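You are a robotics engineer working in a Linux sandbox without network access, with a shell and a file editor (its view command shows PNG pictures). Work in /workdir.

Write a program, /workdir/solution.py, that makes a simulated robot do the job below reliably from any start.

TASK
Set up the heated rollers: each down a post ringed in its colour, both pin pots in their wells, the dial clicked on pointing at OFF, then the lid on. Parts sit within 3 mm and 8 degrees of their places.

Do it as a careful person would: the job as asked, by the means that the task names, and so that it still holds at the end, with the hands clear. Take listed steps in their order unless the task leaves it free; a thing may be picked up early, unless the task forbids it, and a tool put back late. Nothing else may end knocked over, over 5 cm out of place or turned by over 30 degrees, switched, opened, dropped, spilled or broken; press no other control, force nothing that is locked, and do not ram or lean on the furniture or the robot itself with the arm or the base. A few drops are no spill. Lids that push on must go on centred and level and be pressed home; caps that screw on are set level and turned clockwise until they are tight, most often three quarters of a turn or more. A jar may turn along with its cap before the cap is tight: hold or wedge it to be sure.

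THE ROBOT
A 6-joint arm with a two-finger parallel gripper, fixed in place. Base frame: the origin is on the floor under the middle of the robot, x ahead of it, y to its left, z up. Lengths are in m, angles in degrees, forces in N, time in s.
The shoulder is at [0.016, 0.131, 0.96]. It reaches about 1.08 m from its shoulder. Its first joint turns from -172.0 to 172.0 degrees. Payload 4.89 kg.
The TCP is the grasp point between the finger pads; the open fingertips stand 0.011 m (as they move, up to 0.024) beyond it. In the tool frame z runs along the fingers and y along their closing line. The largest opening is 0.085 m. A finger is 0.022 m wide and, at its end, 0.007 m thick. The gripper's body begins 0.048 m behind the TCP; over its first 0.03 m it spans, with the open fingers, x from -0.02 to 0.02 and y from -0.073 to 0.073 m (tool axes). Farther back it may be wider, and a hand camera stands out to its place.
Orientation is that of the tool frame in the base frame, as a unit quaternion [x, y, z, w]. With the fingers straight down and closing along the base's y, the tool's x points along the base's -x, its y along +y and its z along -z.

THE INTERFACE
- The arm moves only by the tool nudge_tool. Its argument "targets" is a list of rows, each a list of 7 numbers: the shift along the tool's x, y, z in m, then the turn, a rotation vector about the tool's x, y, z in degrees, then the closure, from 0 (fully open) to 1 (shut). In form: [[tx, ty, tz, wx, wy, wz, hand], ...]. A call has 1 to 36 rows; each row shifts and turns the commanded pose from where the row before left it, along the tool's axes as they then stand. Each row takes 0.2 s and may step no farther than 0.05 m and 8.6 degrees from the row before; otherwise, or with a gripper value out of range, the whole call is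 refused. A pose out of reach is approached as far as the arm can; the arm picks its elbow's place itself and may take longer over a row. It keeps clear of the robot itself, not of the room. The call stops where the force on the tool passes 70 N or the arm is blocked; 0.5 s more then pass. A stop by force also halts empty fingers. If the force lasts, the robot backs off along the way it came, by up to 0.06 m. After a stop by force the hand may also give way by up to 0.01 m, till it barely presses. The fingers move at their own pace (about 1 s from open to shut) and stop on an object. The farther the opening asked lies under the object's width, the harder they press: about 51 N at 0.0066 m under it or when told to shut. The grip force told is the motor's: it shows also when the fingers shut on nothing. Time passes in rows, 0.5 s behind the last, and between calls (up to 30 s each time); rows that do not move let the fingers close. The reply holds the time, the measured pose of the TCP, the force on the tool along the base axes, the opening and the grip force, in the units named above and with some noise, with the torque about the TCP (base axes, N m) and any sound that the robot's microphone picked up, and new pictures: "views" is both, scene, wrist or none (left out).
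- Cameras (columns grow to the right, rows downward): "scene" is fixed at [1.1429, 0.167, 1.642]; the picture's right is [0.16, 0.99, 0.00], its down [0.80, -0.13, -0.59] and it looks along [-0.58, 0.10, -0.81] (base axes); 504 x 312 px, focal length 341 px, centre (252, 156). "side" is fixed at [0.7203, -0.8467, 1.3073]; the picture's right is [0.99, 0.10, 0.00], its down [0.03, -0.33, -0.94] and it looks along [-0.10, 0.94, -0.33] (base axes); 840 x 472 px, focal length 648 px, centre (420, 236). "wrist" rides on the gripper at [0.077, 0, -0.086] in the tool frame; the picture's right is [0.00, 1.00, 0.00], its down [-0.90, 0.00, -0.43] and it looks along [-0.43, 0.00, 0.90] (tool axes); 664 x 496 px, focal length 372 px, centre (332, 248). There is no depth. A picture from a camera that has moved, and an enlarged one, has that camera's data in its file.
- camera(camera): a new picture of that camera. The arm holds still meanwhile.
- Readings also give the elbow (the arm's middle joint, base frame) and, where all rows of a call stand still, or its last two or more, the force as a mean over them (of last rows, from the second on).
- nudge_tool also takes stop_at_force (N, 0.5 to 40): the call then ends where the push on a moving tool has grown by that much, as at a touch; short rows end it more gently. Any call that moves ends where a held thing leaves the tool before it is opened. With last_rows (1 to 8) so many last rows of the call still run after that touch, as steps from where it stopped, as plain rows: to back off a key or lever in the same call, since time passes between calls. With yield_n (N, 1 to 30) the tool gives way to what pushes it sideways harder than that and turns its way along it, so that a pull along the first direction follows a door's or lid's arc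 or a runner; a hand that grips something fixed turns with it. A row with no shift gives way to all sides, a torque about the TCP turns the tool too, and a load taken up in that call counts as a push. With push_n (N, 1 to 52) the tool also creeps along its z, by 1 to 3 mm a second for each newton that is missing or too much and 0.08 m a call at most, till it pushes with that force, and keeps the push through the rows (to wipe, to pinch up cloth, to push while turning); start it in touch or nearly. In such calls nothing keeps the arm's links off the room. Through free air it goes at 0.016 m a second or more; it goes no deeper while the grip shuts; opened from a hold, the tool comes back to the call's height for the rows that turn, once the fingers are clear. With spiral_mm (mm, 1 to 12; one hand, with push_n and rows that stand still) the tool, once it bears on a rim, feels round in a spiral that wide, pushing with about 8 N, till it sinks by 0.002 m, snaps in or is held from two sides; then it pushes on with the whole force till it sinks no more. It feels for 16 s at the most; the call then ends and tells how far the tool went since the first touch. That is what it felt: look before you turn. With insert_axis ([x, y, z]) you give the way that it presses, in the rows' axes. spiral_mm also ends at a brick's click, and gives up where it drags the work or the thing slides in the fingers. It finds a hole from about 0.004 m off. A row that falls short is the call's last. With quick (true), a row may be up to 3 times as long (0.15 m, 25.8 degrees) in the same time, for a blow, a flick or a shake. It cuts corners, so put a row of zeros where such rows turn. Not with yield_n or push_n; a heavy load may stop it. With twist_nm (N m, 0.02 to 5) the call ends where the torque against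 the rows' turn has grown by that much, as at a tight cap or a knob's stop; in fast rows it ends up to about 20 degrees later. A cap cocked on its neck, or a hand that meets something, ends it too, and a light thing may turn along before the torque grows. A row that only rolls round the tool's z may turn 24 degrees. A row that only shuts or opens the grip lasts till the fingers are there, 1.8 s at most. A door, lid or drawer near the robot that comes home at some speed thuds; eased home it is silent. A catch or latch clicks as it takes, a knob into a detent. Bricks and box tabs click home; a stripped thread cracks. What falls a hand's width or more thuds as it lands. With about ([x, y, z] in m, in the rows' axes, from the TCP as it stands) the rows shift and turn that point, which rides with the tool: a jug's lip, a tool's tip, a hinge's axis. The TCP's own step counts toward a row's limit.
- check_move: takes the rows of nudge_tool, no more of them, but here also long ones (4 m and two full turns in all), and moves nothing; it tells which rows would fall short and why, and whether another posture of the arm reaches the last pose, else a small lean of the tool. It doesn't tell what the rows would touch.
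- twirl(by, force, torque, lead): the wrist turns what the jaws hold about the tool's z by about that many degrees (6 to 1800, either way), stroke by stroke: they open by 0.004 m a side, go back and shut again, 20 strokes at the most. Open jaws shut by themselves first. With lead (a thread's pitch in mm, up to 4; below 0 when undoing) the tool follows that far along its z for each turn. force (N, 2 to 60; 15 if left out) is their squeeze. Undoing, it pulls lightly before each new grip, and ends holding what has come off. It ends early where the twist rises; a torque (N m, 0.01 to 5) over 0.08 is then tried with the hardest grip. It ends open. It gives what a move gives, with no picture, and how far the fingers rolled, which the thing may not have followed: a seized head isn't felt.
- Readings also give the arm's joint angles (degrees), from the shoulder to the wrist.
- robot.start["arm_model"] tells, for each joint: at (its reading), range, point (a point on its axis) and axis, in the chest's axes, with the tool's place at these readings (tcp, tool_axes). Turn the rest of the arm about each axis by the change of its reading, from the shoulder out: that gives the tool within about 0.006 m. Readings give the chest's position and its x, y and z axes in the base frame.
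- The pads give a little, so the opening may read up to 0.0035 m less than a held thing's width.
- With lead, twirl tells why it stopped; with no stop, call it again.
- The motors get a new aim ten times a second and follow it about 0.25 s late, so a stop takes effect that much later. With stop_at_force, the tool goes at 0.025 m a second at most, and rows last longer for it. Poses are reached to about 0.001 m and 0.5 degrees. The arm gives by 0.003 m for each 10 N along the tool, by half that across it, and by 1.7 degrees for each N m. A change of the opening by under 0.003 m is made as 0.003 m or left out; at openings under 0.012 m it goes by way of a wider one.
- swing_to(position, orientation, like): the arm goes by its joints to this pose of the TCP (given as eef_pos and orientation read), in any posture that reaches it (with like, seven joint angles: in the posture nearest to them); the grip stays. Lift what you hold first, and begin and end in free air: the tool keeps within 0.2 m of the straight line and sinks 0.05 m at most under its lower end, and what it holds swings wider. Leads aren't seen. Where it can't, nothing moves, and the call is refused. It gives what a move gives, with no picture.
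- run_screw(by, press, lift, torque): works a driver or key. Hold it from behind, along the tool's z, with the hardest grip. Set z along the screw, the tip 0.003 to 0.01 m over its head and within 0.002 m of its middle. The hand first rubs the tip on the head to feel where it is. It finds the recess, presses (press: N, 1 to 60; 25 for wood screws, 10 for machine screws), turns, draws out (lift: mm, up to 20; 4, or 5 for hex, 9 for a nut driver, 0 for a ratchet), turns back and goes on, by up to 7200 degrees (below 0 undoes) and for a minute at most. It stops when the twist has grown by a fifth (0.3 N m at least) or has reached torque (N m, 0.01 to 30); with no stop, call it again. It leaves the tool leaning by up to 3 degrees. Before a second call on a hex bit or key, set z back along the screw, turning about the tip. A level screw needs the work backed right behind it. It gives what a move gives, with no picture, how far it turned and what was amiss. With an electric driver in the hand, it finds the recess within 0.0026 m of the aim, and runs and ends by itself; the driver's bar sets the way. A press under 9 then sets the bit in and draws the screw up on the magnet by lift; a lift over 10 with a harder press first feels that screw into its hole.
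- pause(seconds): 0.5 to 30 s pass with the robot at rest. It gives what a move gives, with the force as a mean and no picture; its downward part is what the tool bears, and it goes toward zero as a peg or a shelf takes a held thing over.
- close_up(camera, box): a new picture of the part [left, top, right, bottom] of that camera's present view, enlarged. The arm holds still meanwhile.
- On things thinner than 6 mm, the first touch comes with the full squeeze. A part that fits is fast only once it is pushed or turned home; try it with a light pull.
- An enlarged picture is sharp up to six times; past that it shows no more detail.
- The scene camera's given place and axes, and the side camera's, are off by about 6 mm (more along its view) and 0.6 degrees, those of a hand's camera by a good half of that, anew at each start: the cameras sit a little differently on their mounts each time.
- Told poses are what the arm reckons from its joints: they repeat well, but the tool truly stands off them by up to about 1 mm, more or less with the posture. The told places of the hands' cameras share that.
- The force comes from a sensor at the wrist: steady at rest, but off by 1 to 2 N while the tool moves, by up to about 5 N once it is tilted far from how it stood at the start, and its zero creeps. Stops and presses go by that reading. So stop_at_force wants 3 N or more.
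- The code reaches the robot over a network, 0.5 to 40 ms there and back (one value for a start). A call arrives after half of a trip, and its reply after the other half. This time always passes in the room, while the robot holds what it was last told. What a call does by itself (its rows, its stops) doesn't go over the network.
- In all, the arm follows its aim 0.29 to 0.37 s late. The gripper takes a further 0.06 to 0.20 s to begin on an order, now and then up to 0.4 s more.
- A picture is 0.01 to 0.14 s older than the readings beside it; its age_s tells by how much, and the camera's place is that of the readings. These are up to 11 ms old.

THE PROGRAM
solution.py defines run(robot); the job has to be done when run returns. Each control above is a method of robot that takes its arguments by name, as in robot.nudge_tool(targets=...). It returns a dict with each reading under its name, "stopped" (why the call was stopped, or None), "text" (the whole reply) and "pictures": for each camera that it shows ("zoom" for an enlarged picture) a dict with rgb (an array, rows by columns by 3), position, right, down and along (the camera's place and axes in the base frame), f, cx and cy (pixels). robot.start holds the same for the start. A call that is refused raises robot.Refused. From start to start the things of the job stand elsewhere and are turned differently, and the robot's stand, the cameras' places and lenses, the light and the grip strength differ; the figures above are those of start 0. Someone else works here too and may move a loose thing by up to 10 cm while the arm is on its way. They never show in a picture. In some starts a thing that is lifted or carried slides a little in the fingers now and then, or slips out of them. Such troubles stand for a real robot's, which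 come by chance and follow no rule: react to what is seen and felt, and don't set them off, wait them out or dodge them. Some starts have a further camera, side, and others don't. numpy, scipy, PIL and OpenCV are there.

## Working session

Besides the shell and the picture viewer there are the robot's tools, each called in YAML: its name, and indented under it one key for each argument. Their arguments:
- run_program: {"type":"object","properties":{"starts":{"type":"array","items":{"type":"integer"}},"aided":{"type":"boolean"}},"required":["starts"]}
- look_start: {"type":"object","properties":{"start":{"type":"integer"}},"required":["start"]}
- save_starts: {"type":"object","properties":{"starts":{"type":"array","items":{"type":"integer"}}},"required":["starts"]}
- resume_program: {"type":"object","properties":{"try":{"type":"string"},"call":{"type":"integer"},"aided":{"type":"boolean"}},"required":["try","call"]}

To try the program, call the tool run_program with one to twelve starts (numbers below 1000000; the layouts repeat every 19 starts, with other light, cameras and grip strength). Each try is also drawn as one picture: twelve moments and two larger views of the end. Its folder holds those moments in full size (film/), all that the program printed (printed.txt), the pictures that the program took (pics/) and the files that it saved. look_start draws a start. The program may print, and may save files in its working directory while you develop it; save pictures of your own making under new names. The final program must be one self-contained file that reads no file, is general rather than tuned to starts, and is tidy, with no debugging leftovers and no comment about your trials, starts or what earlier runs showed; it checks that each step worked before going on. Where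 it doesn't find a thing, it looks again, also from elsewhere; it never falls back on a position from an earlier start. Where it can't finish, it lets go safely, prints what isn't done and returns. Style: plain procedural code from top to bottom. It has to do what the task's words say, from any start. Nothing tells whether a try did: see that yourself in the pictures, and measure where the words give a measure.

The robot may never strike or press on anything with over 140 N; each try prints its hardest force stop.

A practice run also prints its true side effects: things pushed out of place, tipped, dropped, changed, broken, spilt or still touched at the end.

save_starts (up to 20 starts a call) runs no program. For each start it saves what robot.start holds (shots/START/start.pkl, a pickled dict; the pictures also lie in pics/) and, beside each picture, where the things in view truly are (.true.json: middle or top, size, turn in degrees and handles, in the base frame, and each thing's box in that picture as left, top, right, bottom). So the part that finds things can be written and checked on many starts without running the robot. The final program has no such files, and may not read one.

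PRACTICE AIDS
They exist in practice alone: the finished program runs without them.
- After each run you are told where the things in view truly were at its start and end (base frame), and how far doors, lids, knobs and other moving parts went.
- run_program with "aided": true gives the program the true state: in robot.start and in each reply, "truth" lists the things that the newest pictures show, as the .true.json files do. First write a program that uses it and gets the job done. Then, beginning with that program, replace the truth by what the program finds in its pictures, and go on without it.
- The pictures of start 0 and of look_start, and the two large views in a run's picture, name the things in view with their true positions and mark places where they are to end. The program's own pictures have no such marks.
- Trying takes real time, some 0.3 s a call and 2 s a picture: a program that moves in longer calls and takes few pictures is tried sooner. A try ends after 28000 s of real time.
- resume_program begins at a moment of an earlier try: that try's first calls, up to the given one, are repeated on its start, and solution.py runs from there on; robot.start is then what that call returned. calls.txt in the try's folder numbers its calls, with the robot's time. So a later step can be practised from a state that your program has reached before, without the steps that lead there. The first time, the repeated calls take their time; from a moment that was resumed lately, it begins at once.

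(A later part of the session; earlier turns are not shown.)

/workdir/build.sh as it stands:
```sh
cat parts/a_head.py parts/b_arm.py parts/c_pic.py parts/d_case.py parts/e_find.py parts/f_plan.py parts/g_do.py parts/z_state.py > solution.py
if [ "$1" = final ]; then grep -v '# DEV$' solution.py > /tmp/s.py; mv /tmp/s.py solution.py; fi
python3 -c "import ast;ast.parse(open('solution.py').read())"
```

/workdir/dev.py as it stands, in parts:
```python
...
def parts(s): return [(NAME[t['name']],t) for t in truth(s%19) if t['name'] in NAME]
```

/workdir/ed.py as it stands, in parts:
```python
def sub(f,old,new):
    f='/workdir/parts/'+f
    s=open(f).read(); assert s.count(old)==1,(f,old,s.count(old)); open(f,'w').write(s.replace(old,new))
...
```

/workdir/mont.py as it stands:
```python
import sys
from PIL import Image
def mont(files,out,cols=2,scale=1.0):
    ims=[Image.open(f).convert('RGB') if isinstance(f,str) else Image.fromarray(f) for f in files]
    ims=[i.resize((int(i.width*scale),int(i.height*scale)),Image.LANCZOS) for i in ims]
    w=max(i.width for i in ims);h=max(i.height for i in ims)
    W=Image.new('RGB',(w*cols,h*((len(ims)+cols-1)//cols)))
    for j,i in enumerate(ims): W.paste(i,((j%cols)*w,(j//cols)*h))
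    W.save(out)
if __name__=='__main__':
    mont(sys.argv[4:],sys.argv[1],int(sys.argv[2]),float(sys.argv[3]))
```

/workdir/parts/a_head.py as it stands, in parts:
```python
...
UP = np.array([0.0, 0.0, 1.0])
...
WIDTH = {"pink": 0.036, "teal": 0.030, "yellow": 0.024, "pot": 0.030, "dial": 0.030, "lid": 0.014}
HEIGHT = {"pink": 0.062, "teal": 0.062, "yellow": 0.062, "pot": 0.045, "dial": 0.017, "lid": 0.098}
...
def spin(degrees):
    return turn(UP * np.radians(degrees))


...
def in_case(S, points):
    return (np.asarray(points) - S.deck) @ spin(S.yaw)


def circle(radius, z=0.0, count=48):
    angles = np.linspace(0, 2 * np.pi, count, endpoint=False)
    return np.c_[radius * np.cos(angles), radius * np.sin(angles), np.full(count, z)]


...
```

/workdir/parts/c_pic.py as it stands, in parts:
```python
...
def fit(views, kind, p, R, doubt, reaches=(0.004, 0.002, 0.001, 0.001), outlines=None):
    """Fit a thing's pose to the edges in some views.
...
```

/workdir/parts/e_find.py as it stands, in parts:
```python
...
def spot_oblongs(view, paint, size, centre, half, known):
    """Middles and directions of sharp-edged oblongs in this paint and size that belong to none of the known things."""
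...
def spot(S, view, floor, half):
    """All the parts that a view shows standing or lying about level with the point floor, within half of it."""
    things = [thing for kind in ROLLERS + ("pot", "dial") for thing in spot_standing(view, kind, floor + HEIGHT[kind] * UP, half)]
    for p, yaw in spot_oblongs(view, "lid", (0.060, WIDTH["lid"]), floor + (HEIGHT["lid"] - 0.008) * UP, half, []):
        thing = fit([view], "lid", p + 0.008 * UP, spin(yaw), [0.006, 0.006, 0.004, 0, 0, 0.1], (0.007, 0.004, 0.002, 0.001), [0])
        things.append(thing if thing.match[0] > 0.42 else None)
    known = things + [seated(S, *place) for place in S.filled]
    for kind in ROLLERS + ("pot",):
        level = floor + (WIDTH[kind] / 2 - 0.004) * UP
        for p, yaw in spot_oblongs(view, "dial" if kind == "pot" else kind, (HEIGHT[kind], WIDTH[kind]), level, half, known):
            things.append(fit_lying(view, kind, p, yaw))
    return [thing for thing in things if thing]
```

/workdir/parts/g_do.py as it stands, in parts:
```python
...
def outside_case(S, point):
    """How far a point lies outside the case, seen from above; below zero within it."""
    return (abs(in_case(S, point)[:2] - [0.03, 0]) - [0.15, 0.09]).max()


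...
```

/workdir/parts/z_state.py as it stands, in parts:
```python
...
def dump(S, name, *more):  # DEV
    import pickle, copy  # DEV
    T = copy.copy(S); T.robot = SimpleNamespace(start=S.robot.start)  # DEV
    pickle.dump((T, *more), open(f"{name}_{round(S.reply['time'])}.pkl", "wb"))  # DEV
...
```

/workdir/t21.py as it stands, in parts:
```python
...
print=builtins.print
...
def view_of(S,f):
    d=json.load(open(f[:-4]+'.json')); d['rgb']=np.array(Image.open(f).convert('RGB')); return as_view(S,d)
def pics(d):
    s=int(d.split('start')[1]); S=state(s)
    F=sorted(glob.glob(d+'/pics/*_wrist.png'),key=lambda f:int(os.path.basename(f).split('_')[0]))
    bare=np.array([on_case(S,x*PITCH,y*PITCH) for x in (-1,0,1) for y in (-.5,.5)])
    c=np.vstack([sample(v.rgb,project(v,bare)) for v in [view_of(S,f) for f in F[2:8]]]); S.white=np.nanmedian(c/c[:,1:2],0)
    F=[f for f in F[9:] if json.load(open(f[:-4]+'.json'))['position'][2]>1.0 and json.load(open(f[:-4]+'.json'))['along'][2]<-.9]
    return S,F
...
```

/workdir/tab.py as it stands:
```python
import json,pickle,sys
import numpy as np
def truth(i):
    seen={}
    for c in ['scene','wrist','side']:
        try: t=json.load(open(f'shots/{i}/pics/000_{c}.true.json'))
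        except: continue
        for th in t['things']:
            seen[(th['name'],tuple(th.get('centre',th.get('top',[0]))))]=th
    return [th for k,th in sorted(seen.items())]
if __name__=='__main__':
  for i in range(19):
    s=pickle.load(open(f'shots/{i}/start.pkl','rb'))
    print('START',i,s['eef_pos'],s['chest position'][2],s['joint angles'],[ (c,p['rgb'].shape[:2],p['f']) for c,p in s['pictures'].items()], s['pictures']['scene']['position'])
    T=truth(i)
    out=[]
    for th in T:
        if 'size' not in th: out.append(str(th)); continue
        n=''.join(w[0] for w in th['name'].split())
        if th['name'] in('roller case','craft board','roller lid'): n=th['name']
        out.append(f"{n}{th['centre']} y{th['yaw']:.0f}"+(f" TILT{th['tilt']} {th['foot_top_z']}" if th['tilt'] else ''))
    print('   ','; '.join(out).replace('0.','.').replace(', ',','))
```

```bash
cd /workdir && cat parts/g_do.py parts/z_state.py; cat t21.py
```

```text
# ---------------------------------------------------------------- keeping track of the parts

def free_places(S, kind):
    return [place for place in PLACES[kind] if (kind, place) not in S.filled]


def loose(S, kind):
    return [thing for thing in S.things if thing.kind == kind]


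def forget(S, thing):
    S.things = [old for old in S.things if old is not thing]


def outside_case(S, point):
    """How far a point lies outside the case, seen from above; below zero within it."""
    return (abs(in_case(S, point)[:2] - [0.03, 0]) - [0.15, 0.09]).max()


def foot_of(thing):
    """The point under a part's middle that is level with its lowest point."""
    lowest = thing.p[2] - HEIGHT["lid"] if thing.kind == "lid" else cloud_of(thing)[:, 2].min()
    return np.r_[middle(thing)[:2], lowest]


def remember(S, seen):
    """Put things just seen into the list of loose parts, in place of what was known of those spots."""
    for thing in seen:
        over_case = outside_case(S, middle(thing)) < (0.075 if thing.kind == "lid" else 0.0)
        sunk = over_case and foot_of(thing)[2] < S.deck[2] + PANEL_Z - 0.012
        placed = any(np.linalg.norm(middle(thing) - middle(seated(S, *place))) < 0.02 for place in S.filled)
        if free_places(S, thing.kind) and not sunk and not placed:
            S.things = [old for old in S.things if np.linalg.norm(middle(old) - middle(thing)) > 0.02
                        and not old.kind == thing.kind == "lid"] + [thing]


def search(S, thorough=False):
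    """Look round the case, ever farther out and from other sides; unless thorough, only till all parts are accounted for."""
    stations = [(0.30, 0.02, 90), (-0.28, 0.02, 90), (0.36, 0.14, 90), (-0.42, 0.06, 90), (0.5, 0.0, 45), (-0.2, 0.0, 0),
                (0.0, 0.16, 90), (-0.25, 0.2, 90), (0.2, 0.0, 180), (0.2, 0.25, 135), (-0.55, 0.0, 135), (0.0, -0.1, 45),
                (0.0, 0.15, 270), (-0.3, 0.35, 45), (0.05, 0.38, 90), (0.45, 0.35, 135)]
    for x, y, yaw in stations:
        if not thorough and all(len(loose(S, kind)) >= len(free_places(S, kind)) for kind in PLACES):
            return
        floor = on_case(S, x, y, BOARD_Z)
        if look_at(S, floor, 0.36, S.yaw + yaw):
            remember(S, spot(S, snap(S), floor, 0.28))
            print("  search", x, y, [t.kind + "~" * int(slant(t.R) > 25) for t in S.things])  # DEV


def sits(S, goal):
    """Measure a part in its place, from where the hand is or else from other sides; None if it is not there."""
    kind = goal.kind
    for yaw in (None, 90, 0, 200):
        if yaw is None or look_at(S, goal.p, 0.28 if kind == "lid" else 0.2, S.yaw + yaw):
            view = snap(S, goal.p, 0.15 if kind == "lid" else 0.04)
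            turned = mark_yaw(view, kind, goal.p, goal.R) if kind == "dial" else 0.0
            seen = fit([view], kind, goal.p, goal.R @ spin(turned or 0.0), [0.001, 0.001, 0.004, 0, 0, 0.1 * (kind != "pot")])
            print("  sits", kind, yaw, seen.match.round(2), ((seen.p - goal.p) * 1000).round(1), np.degrees(turn_of(seen.R @ goal.R.T)).round(1))  # DEV
            if seen.match.min() > 0.5 and seen.match.max() > 0.65 and np.linalg.norm(seen.p - goal.p) < 0.004:
                return seen
    return None


def review(S):
    """Look over the case: which places are truly filled, and what lies loose on it."""
    deck = on_case(S, 0.03, 0)
    for yaw in (90, 0):
        if look_at(S, deck, 0.32, S.yaw + yaw):
            view = snap(S)
            seen = spot(S, view, deck, 0.18)
            for kind in ROLLERS + ("pot",):
                for place in PLACES[kind]:
                    goal = seated(S, kind, place)
                    shown = any(thing.kind == kind and np.linalg.norm(thing.p - goal.p) < 0.01 for thing in seen)
                    if shown != ((kind, place) in S.filled):
                        print("  review doubts", kind, place, shown)  # DEV
                        S.filled = [old for old in S.filled if old != (kind, place)] + [(kind, place)] * (sits(S, goal) is not None)
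            remember(S, spot(S, view, deck + 0.05 * UP, 0.18) + seen)
            print("  review", len(S.filled), [(t.kind, in_case(S, middle(t)).round(3), round(slant(t.R))) for t in S.things])  # DEV


def take_stock(S, thorough=False):
    """Forget where the loose parts were and look for them all afresh."""
    S.things = []
    clear_hand(S)
    review(S)
    search(S, thorough)


def inspect(S, thing):
    """Look at a known part from close by and measure it afresh; None if it is not there."""
    kind, centre = thing.kind, middle(thing)
    floor = foot_of(thing) if outside_case(S, centre) < 0.075 else np.r_[centre[:2], S.deck[2] + BOARD_Z]
    forget(S, thing)
    for side in (0, 45):
        if look_at(S, centre, 0.32 if kind == "lid" else 0.24, S.yaw + 90 + side):
            remember(S, spot(S, snap(S), floor, 0.15))
        near = [new for new in loose(S, kind) if np.linalg.norm(middle(new) - centre) < 0.03]
        if near:
            break
    else:
        print("  not there")  # DEV
        return None
    thing = near[0]
    views = [snap(S, middle(thing), 0.15 if kind == "lid" else 0.055)]
    if slant(thing.R) > 25:
        views += [snap(S, middle(thing), 0.065) for side in (-70, 70) if look_at(S, middle(thing), 0.26, S.yaw + 90 + side, -10)]
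        new = fit(views, kind, thing.p, thing.R, [0.01, 0.01, 0.015, 0.4, 0.4, 0.4], (0.012, 0.008, 0.005, 0.003, 0.002, 0.001), [0])
    else:
        new = fit(views, kind, thing.p, thing.R, [0.003, 0.003, 0.005, 0, 0, 0.1 * (kind != "pot")])
    print("  inspect", kind, new.match.round(2), middle(new).round(4), slant(new.R).round(1), heading(new.R[:, 0]).round(1))  # DEV
    thing.p, thing.R, thing.views = new.p, new.R, views
    if new.match[0] < 0.55:
        forget(S, thing)
        return None
    return thing


# ---------------------------------------------------------------- handling

def holding(S):
    return abs(S.reply["width"] - S.span) < 0.005 and S.reply["grip_force"] > 5


def let_go(S):
    """Open just enough to clear the part and draw back along the fingers."""
    set_jaws(S, S.span + 0.008)
    nudge(S, [np.zeros(6)])
    move(S, (S.p - 0.045 * S.R[:, 2], S.R), step=0.015, settle=0)


def clear_hand(S):
    """Put down by touch whatever is still held, rise to the travelling height and open."""
    if holding(S):
        move(S, (np.r_[S.p[:2], S.deck[2] + BOARD_Z], S.R), step=0.004, stop_at_force=8)
        let_go(S)
    move(S, (np.r_[S.p[:2], max(S.p[2], S.safe_z)], S.R))
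    set_jaws(S, OPEN)


def hand_view(S, held):
    """A picture of the held part, with the camera's pose in the tool frame."""
    view = snap(S) if held.kind == "lid" else snap(S, S.p + S.R @ middle(held), 0.042)
    view.at, view.axes = (view.at - S.p) @ S.R, S.R.T @ view.axes
    return view


def grasp(S, thing, p, R, span, outlines=None):
    """Feel the way in to this pose and grip.  Gives the part's pose in the tool frame, or None."""
    kind, S.span = thing.kind, span
    move(S, (p, R), step=0.004, stop_at_force=6)
    if np.linalg.norm(S.p - p) < 0.003:
        set_jaws(S, span - 0.007)
        nudge(S, [np.zeros(6)] * 2)
        print("  grip", S.reply["width"], S.reply["grip_force"], S.reply["force"])  # DEV
    if holding(S):
        held = part(kind, (thing.p - S.p) @ S.R, S.R.T @ thing.R)
        doubt = [0.002, 0.002, 0, 0.005, 0.005, 0.1 * (kind != "pot")] if outlines is None else [0.002] * 3 + [0.05] * 3
        view = hand_view(S, held)
        seen = fit([view], kind, held.p, held.R, doubt, outlines=outlines)
        keep("hand", view, held, seen, S.reply["time"], S.reply["width"])  # DEV
        print("  hand", seen.match.round(2), (seen.p * 1000).round(1), np.degrees(turn_of(seen.R @ held.R.T)).round(1), S.reply["width"])  # DEV
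        seen.outlines = outlines
        if seen.match[0] > 0.25:
            return seen
    print("  grasp failed", (S.p - p).round(4), S.reply["stopped"], S.reply["width"])  # DEV
    let_go(S)
    return None


def has_slid(seen, held):
    return np.linalg.norm(cloud_of(seen) - cloud_of(held), axis=1).max() > 0.003 or angle_between(seen, held) > 2


def follow_slide(S, held):
    """Look at the held part and, if it has slid, put its pose right.  Tells whether it is still there."""
    kind = held.kind
    if not holding(S):
        return False
    marked = held.outlines is None and kind != "pot"
    view, doubt = hand_view(S, held), [0.002, 0.001, 0.003, 0.02, 0.05, 0.1 * marked]
    seen = fit([view], kind, held.p, held.R, doubt, outlines=held.outlines)
    print("  hand", seen.match.round(2), ((seen.p - held.p) * 1000).round(1), np.degrees(turn_of(seen.R @ held.R.T)).round(1))  # DEV
    if has_slid(seen, held) or seen.match.min() < 0.55:
        guesses = [part(kind, held.p + [0, 0, sunk], held.R @ spin(yaw)) for sunk in np.arange(-0.006, GRIP_DEPTH[kind], 0.006)
                   for yaw in ((0, -12, 12) if marked and kind != "lid" else (0,))]
        for _ in range(3):
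            guesses = [fit([view], kind, guess.p, guess.R, doubt, outlines=held.outlines) for guess in guesses]
        seen = max(guesses + [seen], key=lambda guess: guess.match.mean() - 0.06 * has_slid(guess, held))
        print("  hand again", seen.match.round(2), ((seen.p - held.p) * 1000).round(1), np.degrees(turn_of(seen.R @ held.R.T)).round(1), "SLID" * int(has_slid(seen, held)))  # DEV
    keep("hand", view, part(kind, held.p, held.R), seen, S.reply["time"], S.reply["width"])  # DEV
    if has_slid(seen, held) and seen.match.mean() > 0.55:
        held.p, held.R = seen.p, seen.R
    return True


def carrying(goal, held, lift):
    """The tool's pose that holds the part this far above the goal's pose."""
    R = goal.R @ held.R.T
    return goal.p + lift * UP - R @ held.p, R


def gap_to(S, goal, held):
    """How far the held part is above the goal's pose."""
    return (S.p + S.R @ held.p - goal.p)[2]


def carry(S, held, goal):
    """Lift the part clear of all that stands on the way and bring it over the goal.  Tells whether it got there."""
    lift = carrying_height(S, held.kind, S.p, goal.p) - (goal.p[2] - HEIGHT[held.kind])
    p, R = carrying(goal, held, lift)
    S.count = getattr(S, "count", 0) + 1; S.drop = 2 if S.count in DROPS else 0  # DEV
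    stopped = move(S, (S.p + 0.02 * UP, S.R), step=0.01, settle=0) or move(S, (np.r_[S.p[:2], p[2]], S.R), (p, R), step=0.03)
    print("  STOPPED", S.reply["stopped"], S.p.round(3), S.reply.get("heard")) if stopped else None  # DEV
    return not stopped and holding(S)


def lower(S, held, goal, start, end):
    """Line the part up over the goal and lower it by touch between these heights.  Tells whether it is still held."""
    if not follow_slide(S, held):
        return False
    if not (move(S, carrying(goal, held, start + 0.004), step=0.012) or move(S, carrying(goal, held, start))):
        move(S, carrying(goal, held, end), step=0.003, stop_at_force=8)
    print("  down", round(gap_to(S, goal, held) * 1000, 1), bool(S.reply["stopped"]), S.reply["force"], S.reply.get("heard"))  # DEV
    return holding(S)


def insert(S, held, goal):
    """Lower the part into its place, feeling for the way in if it catches.  The dial is left short of its click."""
    kind = held.kind
    start = HEIGHT["pink"] + 0.016 if kind == "lid" else ENTRY_Z[kind] - SEAT_Z[kind] + 0.006
    end, enough = (0.003, 0.005) if kind == "dial" else (-0.004, 0.003)
    goal = part(kind, goal.p + OFFSET(kind), goal.R)  # DEV
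    for twist in (0, 0, 9, -9) if kind in ROLLERS else (0, 0, 0):
        lower(S, held, part(kind, goal.p, goal.R @ spin(twist)), start, end)
        if gap_to(S, goal, held) > enough and follow_slide(S, held) and gap_to(S, goal, held) > enough:
            push(S, 10, spiral_mm=3)
            print("  after spiral", ((S.p + S.R @ held.p - goal.p) * 1000).round(1), S.reply["force"])  # DEV
        if not holding(S) or gap_to(S, goal, held) < enough:
            return holding(S)
        move(S, (S.p + (start + 0.012 - gap_to(S, goal, held)) * UP, S.R), step=0.008)
    return False


def set_down(S, held, goal):
    """Put the held part down at the goal that it hangs over."""
    if lower(S, held, goal, 0.025, -0.015):
        let_go(S)
        S.things.append(goal)
        return True
    return False


def rescue(S, thing):
    """Bring a lying, far or hemmed-in part to a clear spot within easy reach.  False if it was dropped."""
    plan = plan_rescue(S, thing)
    if plan is None:
        print("  no plan"); dump(S, "noplan", thing)  # DEV
        return True
    print("  rescue", plan.upright, plan.span, plan.play, (plan.R[:, 2] @ spin(S.yaw)).round(2), (plan.R[:, 0] @ spin(S.yaw)).round(2), in_case(S, plan.goal.p).round(3))  # DEV
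    set_jaws(S, plan.span + plan.play)
    if travel(S, plan.p - 0.055 * plan.R[:, 2], plan.R):
        return True
    still = fit([snap(S, middle(thing), 0.055)], thing.kind, thing.p, thing.R, [0.001] * 3 + [0.02] * 3, (0.002, 0.001), [0])
    print("  still", still.match.round(2))  # DEV
    held = grasp(S, plan.taken, plan.p, plan.R, plan.span, [0]) if still.match[0] > 0.4 else None
    if held is None:
        return True
    forget(S, thing)
    if not move(S, (S.p + 0.03 * UP, S.R), step=0.01, settle=0):
        travel(S, *carrying(plan.goal, held, 0.03), step=0.03)
    return set_down(S, held, plan.goal)


def pick(S, thing, grip):
    """Take an upright part from above.  Gives its pose in the tool frame, or None."""
    kind = thing.kind
    p, R = grip_pose(thing, grip)
    set_jaws(S, WIDTH[kind] + 0.014)
    if travel(S, p + (GRIP_DEPTH[kind] + 0.025) * UP, R):
        return None
    view = snap(S) if kind == "lid" else snap(S, middle(thing), 0.045)
    new = fit([view] + thing.views, kind, thing.p, thing.R, [0.003, 0.003, 0.006, 0, 0, 0.1 * (kind != "pot")])
    still = fit([view], kind, new.p, new.R, [0.0005, 0.0005, 0, 0, 0, 0], (0.001,))
    print("  above", new.match.round(2), still.match.round(2), middle(new).round(4), heading(new.R[:, 0]).round(1))  # DEV
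    if still.match[0] < 0.45:
        return None
    thing.p, thing.R = new.p, new.R
    p, R = grip_pose(thing, grip)
    move(S, (p + (GRIP_DEPTH[kind] + 0.006) * UP, R), step=0.015, settle=0)
    return grasp(S, thing, p, R, WIDTH[kind])


def press_dial(S, goal, R):
    """Press the dial on with the tips of the shut fingers, harder and harder till it clicks."""
    move(S, (S.p + 0.02 * UP, S.R))
    set_jaws(S, 0.0)
    if not travel(S, goal.p + (TIP + 0.014) * UP, R):
        move(S, (goal.p + (TIP - 0.003) * UP, R), step=0.002, stop_at_force=5)
        print("  touch dial", ((S.p - goal.p - TIP * UP) * 1000).round(1), S.clicked)  # DEV
        for force in (20, 35, 52):
            if not S.clicked:
                push(S, force)
    print("  pressed", ((S.p - goal.p - TIP * UP) * 1000).round(1), S.clicked)  # DEV
    move(S, (S.p + 0.03 * UP, S.R), step=0.01)
    set_jaws(S, WIDTH["dial"] + 0.008)


def put_in(S, thing, place, grip, yaw):
    """Bring an upright part into its place and check it there.  False if track of it was lost."""
    kind, held = thing.kind, pick(S, thing, grip)
    if held is None:
        return True
    forget(S, thing)
    if kind != "lid" and outside_case(S, thing.p) > 0.03:
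        S.spots.append(foot_of(thing))
    S.clicked = False
    if len(S.filled) in SHIFT and len(S.filled) != getattr(S, "shifted", -1): S.shifted = len(S.filled); S.deck = S.deck + [0.05, -0.03, 0]; S.yaw += 9; print("  FAKE SHIFT")  # DEV
    arrived = carry(S, held, seated(S, kind, place, yaw)) and follow_case(S)
    goal = seated(S, kind, place, yaw)
    if not (arrived and insert(S, held, goal)):
        if holding(S):
            print("  PUT BACK")  # DEV
            if carry(S, held, thing):
                set_down(S, held, thing)
            clear_hand(S)
            find_case(S)
        return False
    if kind == "lid":
        push(S, 20)
    let_go(S)
    R, seen = S.R, sits(S, goal)
    if kind == "dial" and seen and angle_between(seen, goal) < 4:
        press_dial(S, goal, R)
        seen = sits(S, goal)
    if seen is None:
        return False
    if kind == "dial" and not (S.clicked and angle_between(seen, goal) < 6):
        S.things.append(seen)
    else:
        S.filled.append((kind, place))
    return True


def set_up(S, kinds):
    """Bring all parts of these kinds into their places.  Tells whether that worked."""
    tried, searches = [], 0
    for _ in range(8 + 2 * sum(len(PLACES[kind]) for kind in kinds)):
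        if not any(free_places(S, kind) for kind in kinds):
            return True
        wanted = [thing for kind in kinds if free_places(S, kind) for thing in loose(S, kind)]
        if not wanted:
            if searches == 3:
                break
            searches += 1
            if searches == 1:
                search(S)
            else:
                take_stock(S, thorough=True)
            continue
        thing = min(wanted, key=lambda thing: (sum(np.linalg.norm(thing.p - p) < 0.03 for p in tried), slant(thing.R) > 25,
                                               posture(S, *grip_pose(thing, 45 - heading(thing.R[:, 0]))) is None,
                                               np.linalg.norm(thing.p - S.base)))
        print(thing.kind, middle(thing).round(3), round(S.reply["time"]))  # DEV
        thing = inspect(S, thing)
        if thing is None:
            continue
        searches, place = 0, free_places(S, thing.kind)[0]
        plan = plan_pick(S, thing, place) if slant(thing.R) < 25 else None
        in_order = put_in(S, thing, place, *plan) if plan else thing.kind == "lid" or rescue(S, thing)
        if any(old is thing for old in S.things):
            tried.append(thing.p)
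        if not in_order:
            print("  TAKE STOCK")  # DEV
            take_stock(S)
    return not any(free_places(S, kind) for kind in kinds)


DEBUG = False  # DEV
def print(*a):  # DEV
    open('log.txt', 'a').write(' '.join(str(v) for v in a) + '\n')  # DEV
def keep(name, view, *more):  # DEV
    import pickle  # DEV
    small = SimpleNamespace(**{**vars(view), "rgb": np.uint8(np.clip(view.rgb, 0, 255)), "lab": None})  # DEV
    pickle.dump((small, *more), open(name + ".pkl", "ab"))  # DEV
def dump(S, name, *more):  # DEV
    import pickle, copy  # DEV
    T = copy.copy(S); T.robot = SimpleNamespace(start=S.robot.start)  # DEV
    pickle.dump((T, *more), open(f"{name}_{round(S.reply['time'])}.pkl", "wb"))  # DEV
OFFSET = lambda kind: 0.0  # DEV
DROPS = (3, 8, 11, 14, 17)  # DEV
SHIFT = (5, 11)  # DEV
def new_state(robot):
    S = SimpleNamespace(robot=robot, closure=0.0, span=0.0, clicked=False, mount=np.zeros(6), white=np.ones(3),
                        deck=None, yaw=0.0, refound=False, things=[], filled=[], spots=[])
    note(S, robot.start)
    S.base = chain(S, robot.start["joint angles"])[0][0]
    S.lens = S.R.T @ as_view(S, robot.start["pictures"]["wrist"]).axes
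    S.safe_z = S.p[2]
    return S


def work(S):
    """Rollers, pots and dial; the lid goes on only once a fresh look shows them all in their places."""
    if not find_case(S):
        print("The roller case was not found.")
        return
    search(S)
    for _ in range(3):
        if not all([set_up(S, kinds) for kinds in (ROLLERS, ("pot",), ("dial",))]):
            return
        review(S)
        if not any(free_places(S, kind) for kind in PLACES if kind != "lid"):
            set_up(S, ("lid",))
            return


def run(robot):
    S = new_state(robot)
    try:
        work(S)
    except robot.Refused as refusal:
        print("A call was refused:", refusal)
    clear_hand(S)
    missing = [f"{len(free_places(S, kind))} x {kind}" for kind in PLACES if free_places(S, kind)]
    print("Not in place: " + ", ".join(missing) if missing else "The heated rollers are set up.")
    __import__("builtins").print(missing, round(S.reply["time"]))  # DEV
import builtins,os,re
from dev import *
import old_sol
from PIL import Image
from multiprocessing import Pool
print=builtins.print
def state(s):
    S=new_state(SimpleNamespace(start=pickle.load(open(f'shots/{s%19}/start.pkl','rb'))))
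    c=json.load(open('cases.json'))[str(s%19)]
    S.yaw=-45; S.deck=np.r_[c[:2],.809]-spin(-45)@[.03,0,0]
    return S
def view_of(S,f):
    d=json.load(open(f[:-4]+'.json')); d['rgb']=np.array(Image.open(f).convert('RGB')); return as_view(S,d)
def pics(d):
    s=int(d.split('start')[1]); S=state(s)
    F=sorted(glob.glob(d+'/pics/*_wrist.png'),key=lambda f:int(os.path.basename(f).split('_')[0]))
    bare=np.array([on_case(S,x*PITCH,y*PITCH) for x in (-1,0,1) for y in (-.5,.5)])
    c=np.vstack([sample(v.rgb,project(v,bare)) for v in [view_of(S,f) for f in F[2:8]]]); S.white=np.nanmedian(c/c[:,1:2],0)
    F=[f for f in F[9:] if json.load(open(f[:-4]+'.json'))['position'][2]>1.0 and json.load(open(f[:-4]+'.json'))['along'][2]<-.9]
    return S,F
def job(d):
    S,F=pics(d); out=[]
    for f in F[::max(1,len(F)//N)]:
        v=view_of(S,f); floor=v.at+v.axes[:,2]*(.7675-v.at[2])/v.axes[2,2]
        for name,mod in MODS:
            S.things=[]; t0=time.time()
            remember(S,mod.spot(S,v,floor,.28))
            out+=[(name,t.kind,middle(t),slant(t.R),t.match[0],os.path.basename(f),getattr(t,'cap',0)) for t in S.things if t.kind=='lid' or slant(t.R)>25]
    return d,out
MODS=(('old',old_sol),('new',solution)); N=22
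if __name__=='__main__':
    D=sorted(glob.glob('runs/011*'))+[f'runs/008_start{s}' for s in (7,8,10,12,14,15,17,18)]
    with Pool(2) as p: R=p.map(job,D,1)
    pickle.dump(R,open('/tmp/det.pkl','wb'))
```

```bash
cd /workdir && cat ed.py && python3 - <<'E'
from ed import *
sub('e_find.py','''        things.append(thing if thing.match[0] > 0.42 else None)
''','''        if thing.match[0] > 0.42:
            things.append(thing)
''')
E
bash build.sh; cat > t30.py <<'E'
from t21 import *
for d in ('runs/012_start21','runs/012_start25'):
    S,F=pics(d)
    for f in F[:4]:
        v=view_of(S,f); floor=v.at+v.axes[:,2]*(.7675-v.at[2])/v.axes[2,2]
        T=spot(S,v,floor,.28); print(d,os.path.basename(f),[(t.kind,round(t.match[0],2)) for t in T])
E
python3 t30.py
```

```text
def sub(f,old,new):
    f='/workdir/parts/'+f
    s=open(f).read(); assert s.count(old)==1,(f,old,s.count(old)); open(f,'w').write(s.replace(old,new))
def between(f,a,b,new):
    f='/workdir/parts/'+f
    s=open(f).read(); i=s.index(a); j=s.index(b,i+1) if b else len(s); open(f,'w').write(s[:i]+new+s[j:])
runs/012_start21 023_wrist.png [('lid', np.float64(0.44)), ('lid', np.float64(0.42)), ('lid', np.float64(0.42)), ('lid', np.float64(0.48)), ('lid', np.float64(0.42)), ('teal', np.float64(0.8))]
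runs/012_start21 026_wrist.png [('pink', np.float64(0.98)), ('pink', np.float64(1.0)), ('teal', np.float64(0.97)), ('teal', np.float64(0.97)), ('yellow', np.float64(1.0)), ('pot', np.float64(0.85)), ('dial', np.float64(0.66)), ('lid', np.float64(0.44)), ('lid', np.float64(0.45)), ('pink', np.float64(1.0))]
runs/012_start21 029_wrist.png [('pink', np.float64(0.97)), ('teal', np.float64(0.97)), ('teal', np.float64(0.88)), ('pot', np.float64(0.9)), ('lid', np.float64(0.52)), ('lid', np.float64(0.44))]
runs/012_start21 032_wrist.png [('teal', np.float64(0.98)), ('teal', np.float64(0.97)), ('yellow', np.float64(0.97)), ('pink', np.float64(1.0))]
runs/012_start25 023_wrist.png [('dial', np.float64(0.62)), ('lid', np.float64(0.44)), ('lid', np.float64(0.44)), ('lid', np.float64(0.5))]
runs/012_start25 026_wrist.png [('pink', np.float64(1.0)), ('pink', np.float64(1.0)), ('teal', np.float64(1.0)), ('teal', np.float64(1.0)), ('yellow', np.float64(0.95)), ('pot', np.float64(0.95)), ('dial', np.float64(0.83)), ('lid', np.float64(0.44)), ('lid', np.float64(0.52)), ('pink', np.float64(1.0))]
runs/012_start25 029_wrist.png [('pink', np.float64(0.94)), ('teal', np.float64(0.89)), ('teal', np.float64(1.0)), ('yellow', np.float64(0.97)), ('lid', np.float64(1.0))]
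runs/012_start25 032_wrist.png [('pink', np.float64(0.92)), ('pink', np.float64(0.97)), ('teal', np.float64(0.98)), ('teal', np.float64(0.98)), ('lid', np.float64(0.47)), ('pink', np.float64(0.98))]
```

```bash
cd /workdir && ls runs/012_start21 && ls runs/012_start21/pics | head -8 && cat dev.py && head -c 1500 runs/012_start21/printed.txt; grep -n "lid" runs/012_start21/log.txt | head -20
```

```text
calls.txt
film
film.png
hand.pkl
log.txt
pics
printed.txt
solution.py
000_scene.json
000_scene.png
000_side.json
000_side.png
000_wrist.json
000_wrist.png
002_wrist.json
002_wrist.png
import pickle,glob,json,time,sys
import solution
from solution import *
from tab import truth
from mont import mont
def load(s,run='004'):
    out,deck,yaw,mount=pickle.load(open(f'runs/{run}_start{s}/survey.pkl','rb'))
    S=new_state(SimpleNamespace(start=pickle.load(open(f'shots/{s%19}/start.pkl','rb'))))
    S.deck,S.yaw,S.mount=deck,yaw,mount
    views=[]
    for d,p,R in out:
        v=SimpleNamespace(**d); v.rgb=v.rgb.astype(np.float32); v.p,v.R=p,R; views.append(v)
    bare = np.array([on_case(S, x * PITCH, y * PITCH) for x in (-1, 0, 1) for y in (-0.5, 0.5)])
    c=sample(views[1].rgb,project(views[1],bare)); S.white=np.nanmedian(c/c[:,1:2],0)
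    for v in views: v.rgb=np.float32(v.rgb/S.white); v.lab=lab_of(v.rgb)
    return S,views
NAME={'large roller':'pink','medium roller':'teal','small roller':'yellow','pin pot':'pot','heat dial':'dial','roller lid':'lid'}
def parts(s): return [(NAME[t['name']],t) for t in truth(s%19) if t['name'] in NAME]

['1 x lid'] 925
237:Not in place: 1 x lid
```

```bash
cd /workdir && cat > t31.py <<'E'
from t21 import *
def job(d):
    S,F=pics(d); s=int(d.split('start')[1]); out=[]
    L=[t for k,t in parts(s) if k=='lid'][0]
    lp=np.array(L.get('middle') or L.get('position'))
    for f in F[:26]:
        view=view_of(S,f); floor=view.at+view.axes[:,2]*(.7675-view.at[2])/view.axes[2,2]
        for p, yaw in spot_oblongs(view, "lid", (0.060, WIDTH["lid"]), floor + (HEIGHT["lid"] - 0.008) * UP, .28, []):
            a = fit([view], "lid", p + 0.008 * UP, spin(yaw), [0.006, 0.006, 0.004, 0, 0, 0.1], (0.007, 0.004, 0.002, 0.001), [0])
            b = fit([view], "lid", p + 0.008 * UP, spin(yaw), [0.006, 0.006, 0.004, 0, 0, 0.1], (0.007, 0.004, 0.002, 0.001))
            c = fit([view], "lid", a.p, a.R, [0.003, 0.003, 0.004, 0, 0, 0.05], (0.012, 0.007, 0.004, 0.002, 0.001))
            out.append((s,os.path.basename(f),np.linalg.norm(a.p[:2]-lp[:2]),outside_case(S,a.p),a.match[0],*b.match,*c.match))
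    return out
if __name__=='__main__':
    print([t for k,t in parts(2) if k=='lid'][0])
    with Pool(2) as p: R=sum(p.map(job,sorted(glob.glob('runs/012_start*')),1),[])
    pickle.dump(R,open('/tmp/lid.pkl','wb'))
    T=np.array([r[2:] for r in R if r[2]<.015]); P=np.array([r[2:] for r in R if r[2]>=.015])
    np.set_printoptions(precision=2,suppress=True,linewidth=150)
    print(len(T),len(P))
    print('true',np.percentile(T,[0,5,10,25,50],axis=0),sep='\n')
    print('phantom',np.percentile(P,[50,90,95,99,100],axis=0),sep='\n')
    Q=P[P[:,1]>.075]; print('phantom outside',len(Q),np.percentile(Q,[50,90,95,99,100],axis=0),sep='\n')
E
time python3 t31.py
```

```text
{'name': 'roller lid', 'centre': [0.12, 0.681, 0.817], 'size': [0.222, 0.166, 0.098], 'yaw': 130.0, 'tilt': 0, 'foot_top_z': [0.768, 0.866], 'box': [215, 308, 447, 472]}multiprocessing.pool.RemoteTraceback: 
"""
Traceback (most recent call last):
  File "/workdir/t31.py", line 12, in job
    out.append((s,os.path.basename(f),np.linalg.norm(a.p[:2]-lp[:2]),outside_case(S,a.p),a.match[0],*b.match,*c.match))
                                                             ~~^^^^
IndexError: too many indices for array: array is 0-dimensional, but 1 were indexed
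"""

The above exception was the direct cause of the following exception:

Traceback (most recent call last):
  File "/workdir/t31.py", line 16, in <module>
    with Pool(2) as p: R=sum(p.map(job,sorted(glob.glob('runs/012_start*')),1),[])
                             ~~~~~^^^^^^^^^^^^^^^^^^^^^^^^^^^^^^^^^^^^^^^^^^^^
IndexError: too many indices for array: array is 0-dimensional, but 1 were indexed

real	0m3.381s
user	0m5.501s
sys	0m0.572s
```

```bash
cd /workdir && sed -i "s/L.get('middle') or L.get('position')/L['centre']/" t31.py && time python3 t31.py
```

```text
{'name': 'roller lid', 'centre': [0.12, 0.681, 0.817], 'size': [0.222, 0.166, 0.098], 'yaw': 130.0, 'tilt': 0, 'foot_top_z': [0.768, 0.866], 'box': [215, 308, 447, 472]}
37 1160
true
[[0.   0.25 0.33 0.2  0.09 0.   0.35]
 [0.   0.26 0.42 0.25 0.14 0.29 0.39]
 [0.   0.26 0.49 0.3  0.17 0.38 0.43]
 [0.   0.26 0.59 0.45 0.29 0.48 0.47]
 [0.   0.26 0.92 0.52 0.61 0.56 0.64]]
phantom
[[ 0.5  -0.02  0.23  0.14  0.11  0.22  0.11]
 [ 0.58  0.02  0.47  0.27  0.2   0.47  0.21]
 [ 0.59  0.03  0.5   0.31  0.22  0.5   0.24]
 [ 0.62  0.04  0.56  0.45  0.27  0.56  0.3 ]
 [ 0.64  0.41  0.69  0.56  0.35  0.69  0.42]]
phantom outside
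3
[[0.24 0.39 0.28 0.2  0.14 0.23 0.11]
 [0.26 0.41 0.32 0.3  0.16 0.28 0.19]
 [0.27 0.41 0.32 0.32 0.16 0.29 0.21]
 [0.27 0.41 0.33 0.33 0.16 0.3  0.21]
 [0.27 0.41 0.33 0.33 0.16 0.3  0.22]]
real	0m54.026s
user	1m44.315s
sys	0m2.320s
```

```bash
cd /workdir && python3 - <<'E'
from ed import *
sub('e_find.py','''        if thing.match[0] > 0.42:
''','''        if thing.match[0] > (0.4 if outside_case(S, thing.p) > 0.075 else 0.7):      # the case's rim has the lid's colour
''')
old='''def outside_case(S, point):
    """How far a point lies outside the case, seen from above; below zero within it."""
    return (abs(in_case(S, point)[:2] - [0.03, 0]) - [0.15, 0.09]).max()


'''
sub('g_do.py',old,'')
sub('a_head.py','def circle(radius',old+'def circle(radius')
E
bash build.sh; python3 t30.py | cut -c1-220
```

```text
runs/012_start21 023_wrist.png [('teal', np.float64(0.8))]
runs/012_start21 026_wrist.png [('pink', np.float64(0.98)), ('pink', np.float64(1.0)), ('teal', np.float64(0.97)), ('teal', np.float64(0.97)), ('yellow', np.float64(1.0)), ('pot', np.float64(0.85)), ('dial', np.float64(0
runs/012_start21 029_wrist.png [('pink', np.float64(0.97)), ('teal', np.float64(0.97)), ('teal', np.float64(0.88)), ('pot', np.float64(0.9)), ('lid', np.float64(0.52))]
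runs/012_start21 032_wrist.png [('teal', np.float64(0.98)), ('teal', np.float64(0.97)), ('yellow', np.float64(0.97)), ('pink', np.float64(1.0))]
runs/012_start25 023_wrist.png [('dial', np.float64(0.62))]
runs/012_start25 026_wrist.png [('pink', np.float64(1.0)), ('pink', np.float64(1.0)), ('teal', np.float64(1.0)), ('teal', np.float64(1.0)), ('yellow', np.float64(0.95)), ('pot', np.float64(0.95)), ('dial', np.float64(0.8
runs/012_start25 029_wrist.png [('pink', np.float64(0.94)), ('teal', np.float64(0.89)), ('teal', np.float64(1.0)), ('yellow', np.float64(0.97)), ('lid', np.float64(1.0))]
runs/012_start25 032_wrist.png [('pink', np.float64(0.92)), ('pink', np.float64(0.97)), ('teal', np.float64(0.98)), ('teal', np.float64(0.98)), ('pink', np.float64(0.98))]
```

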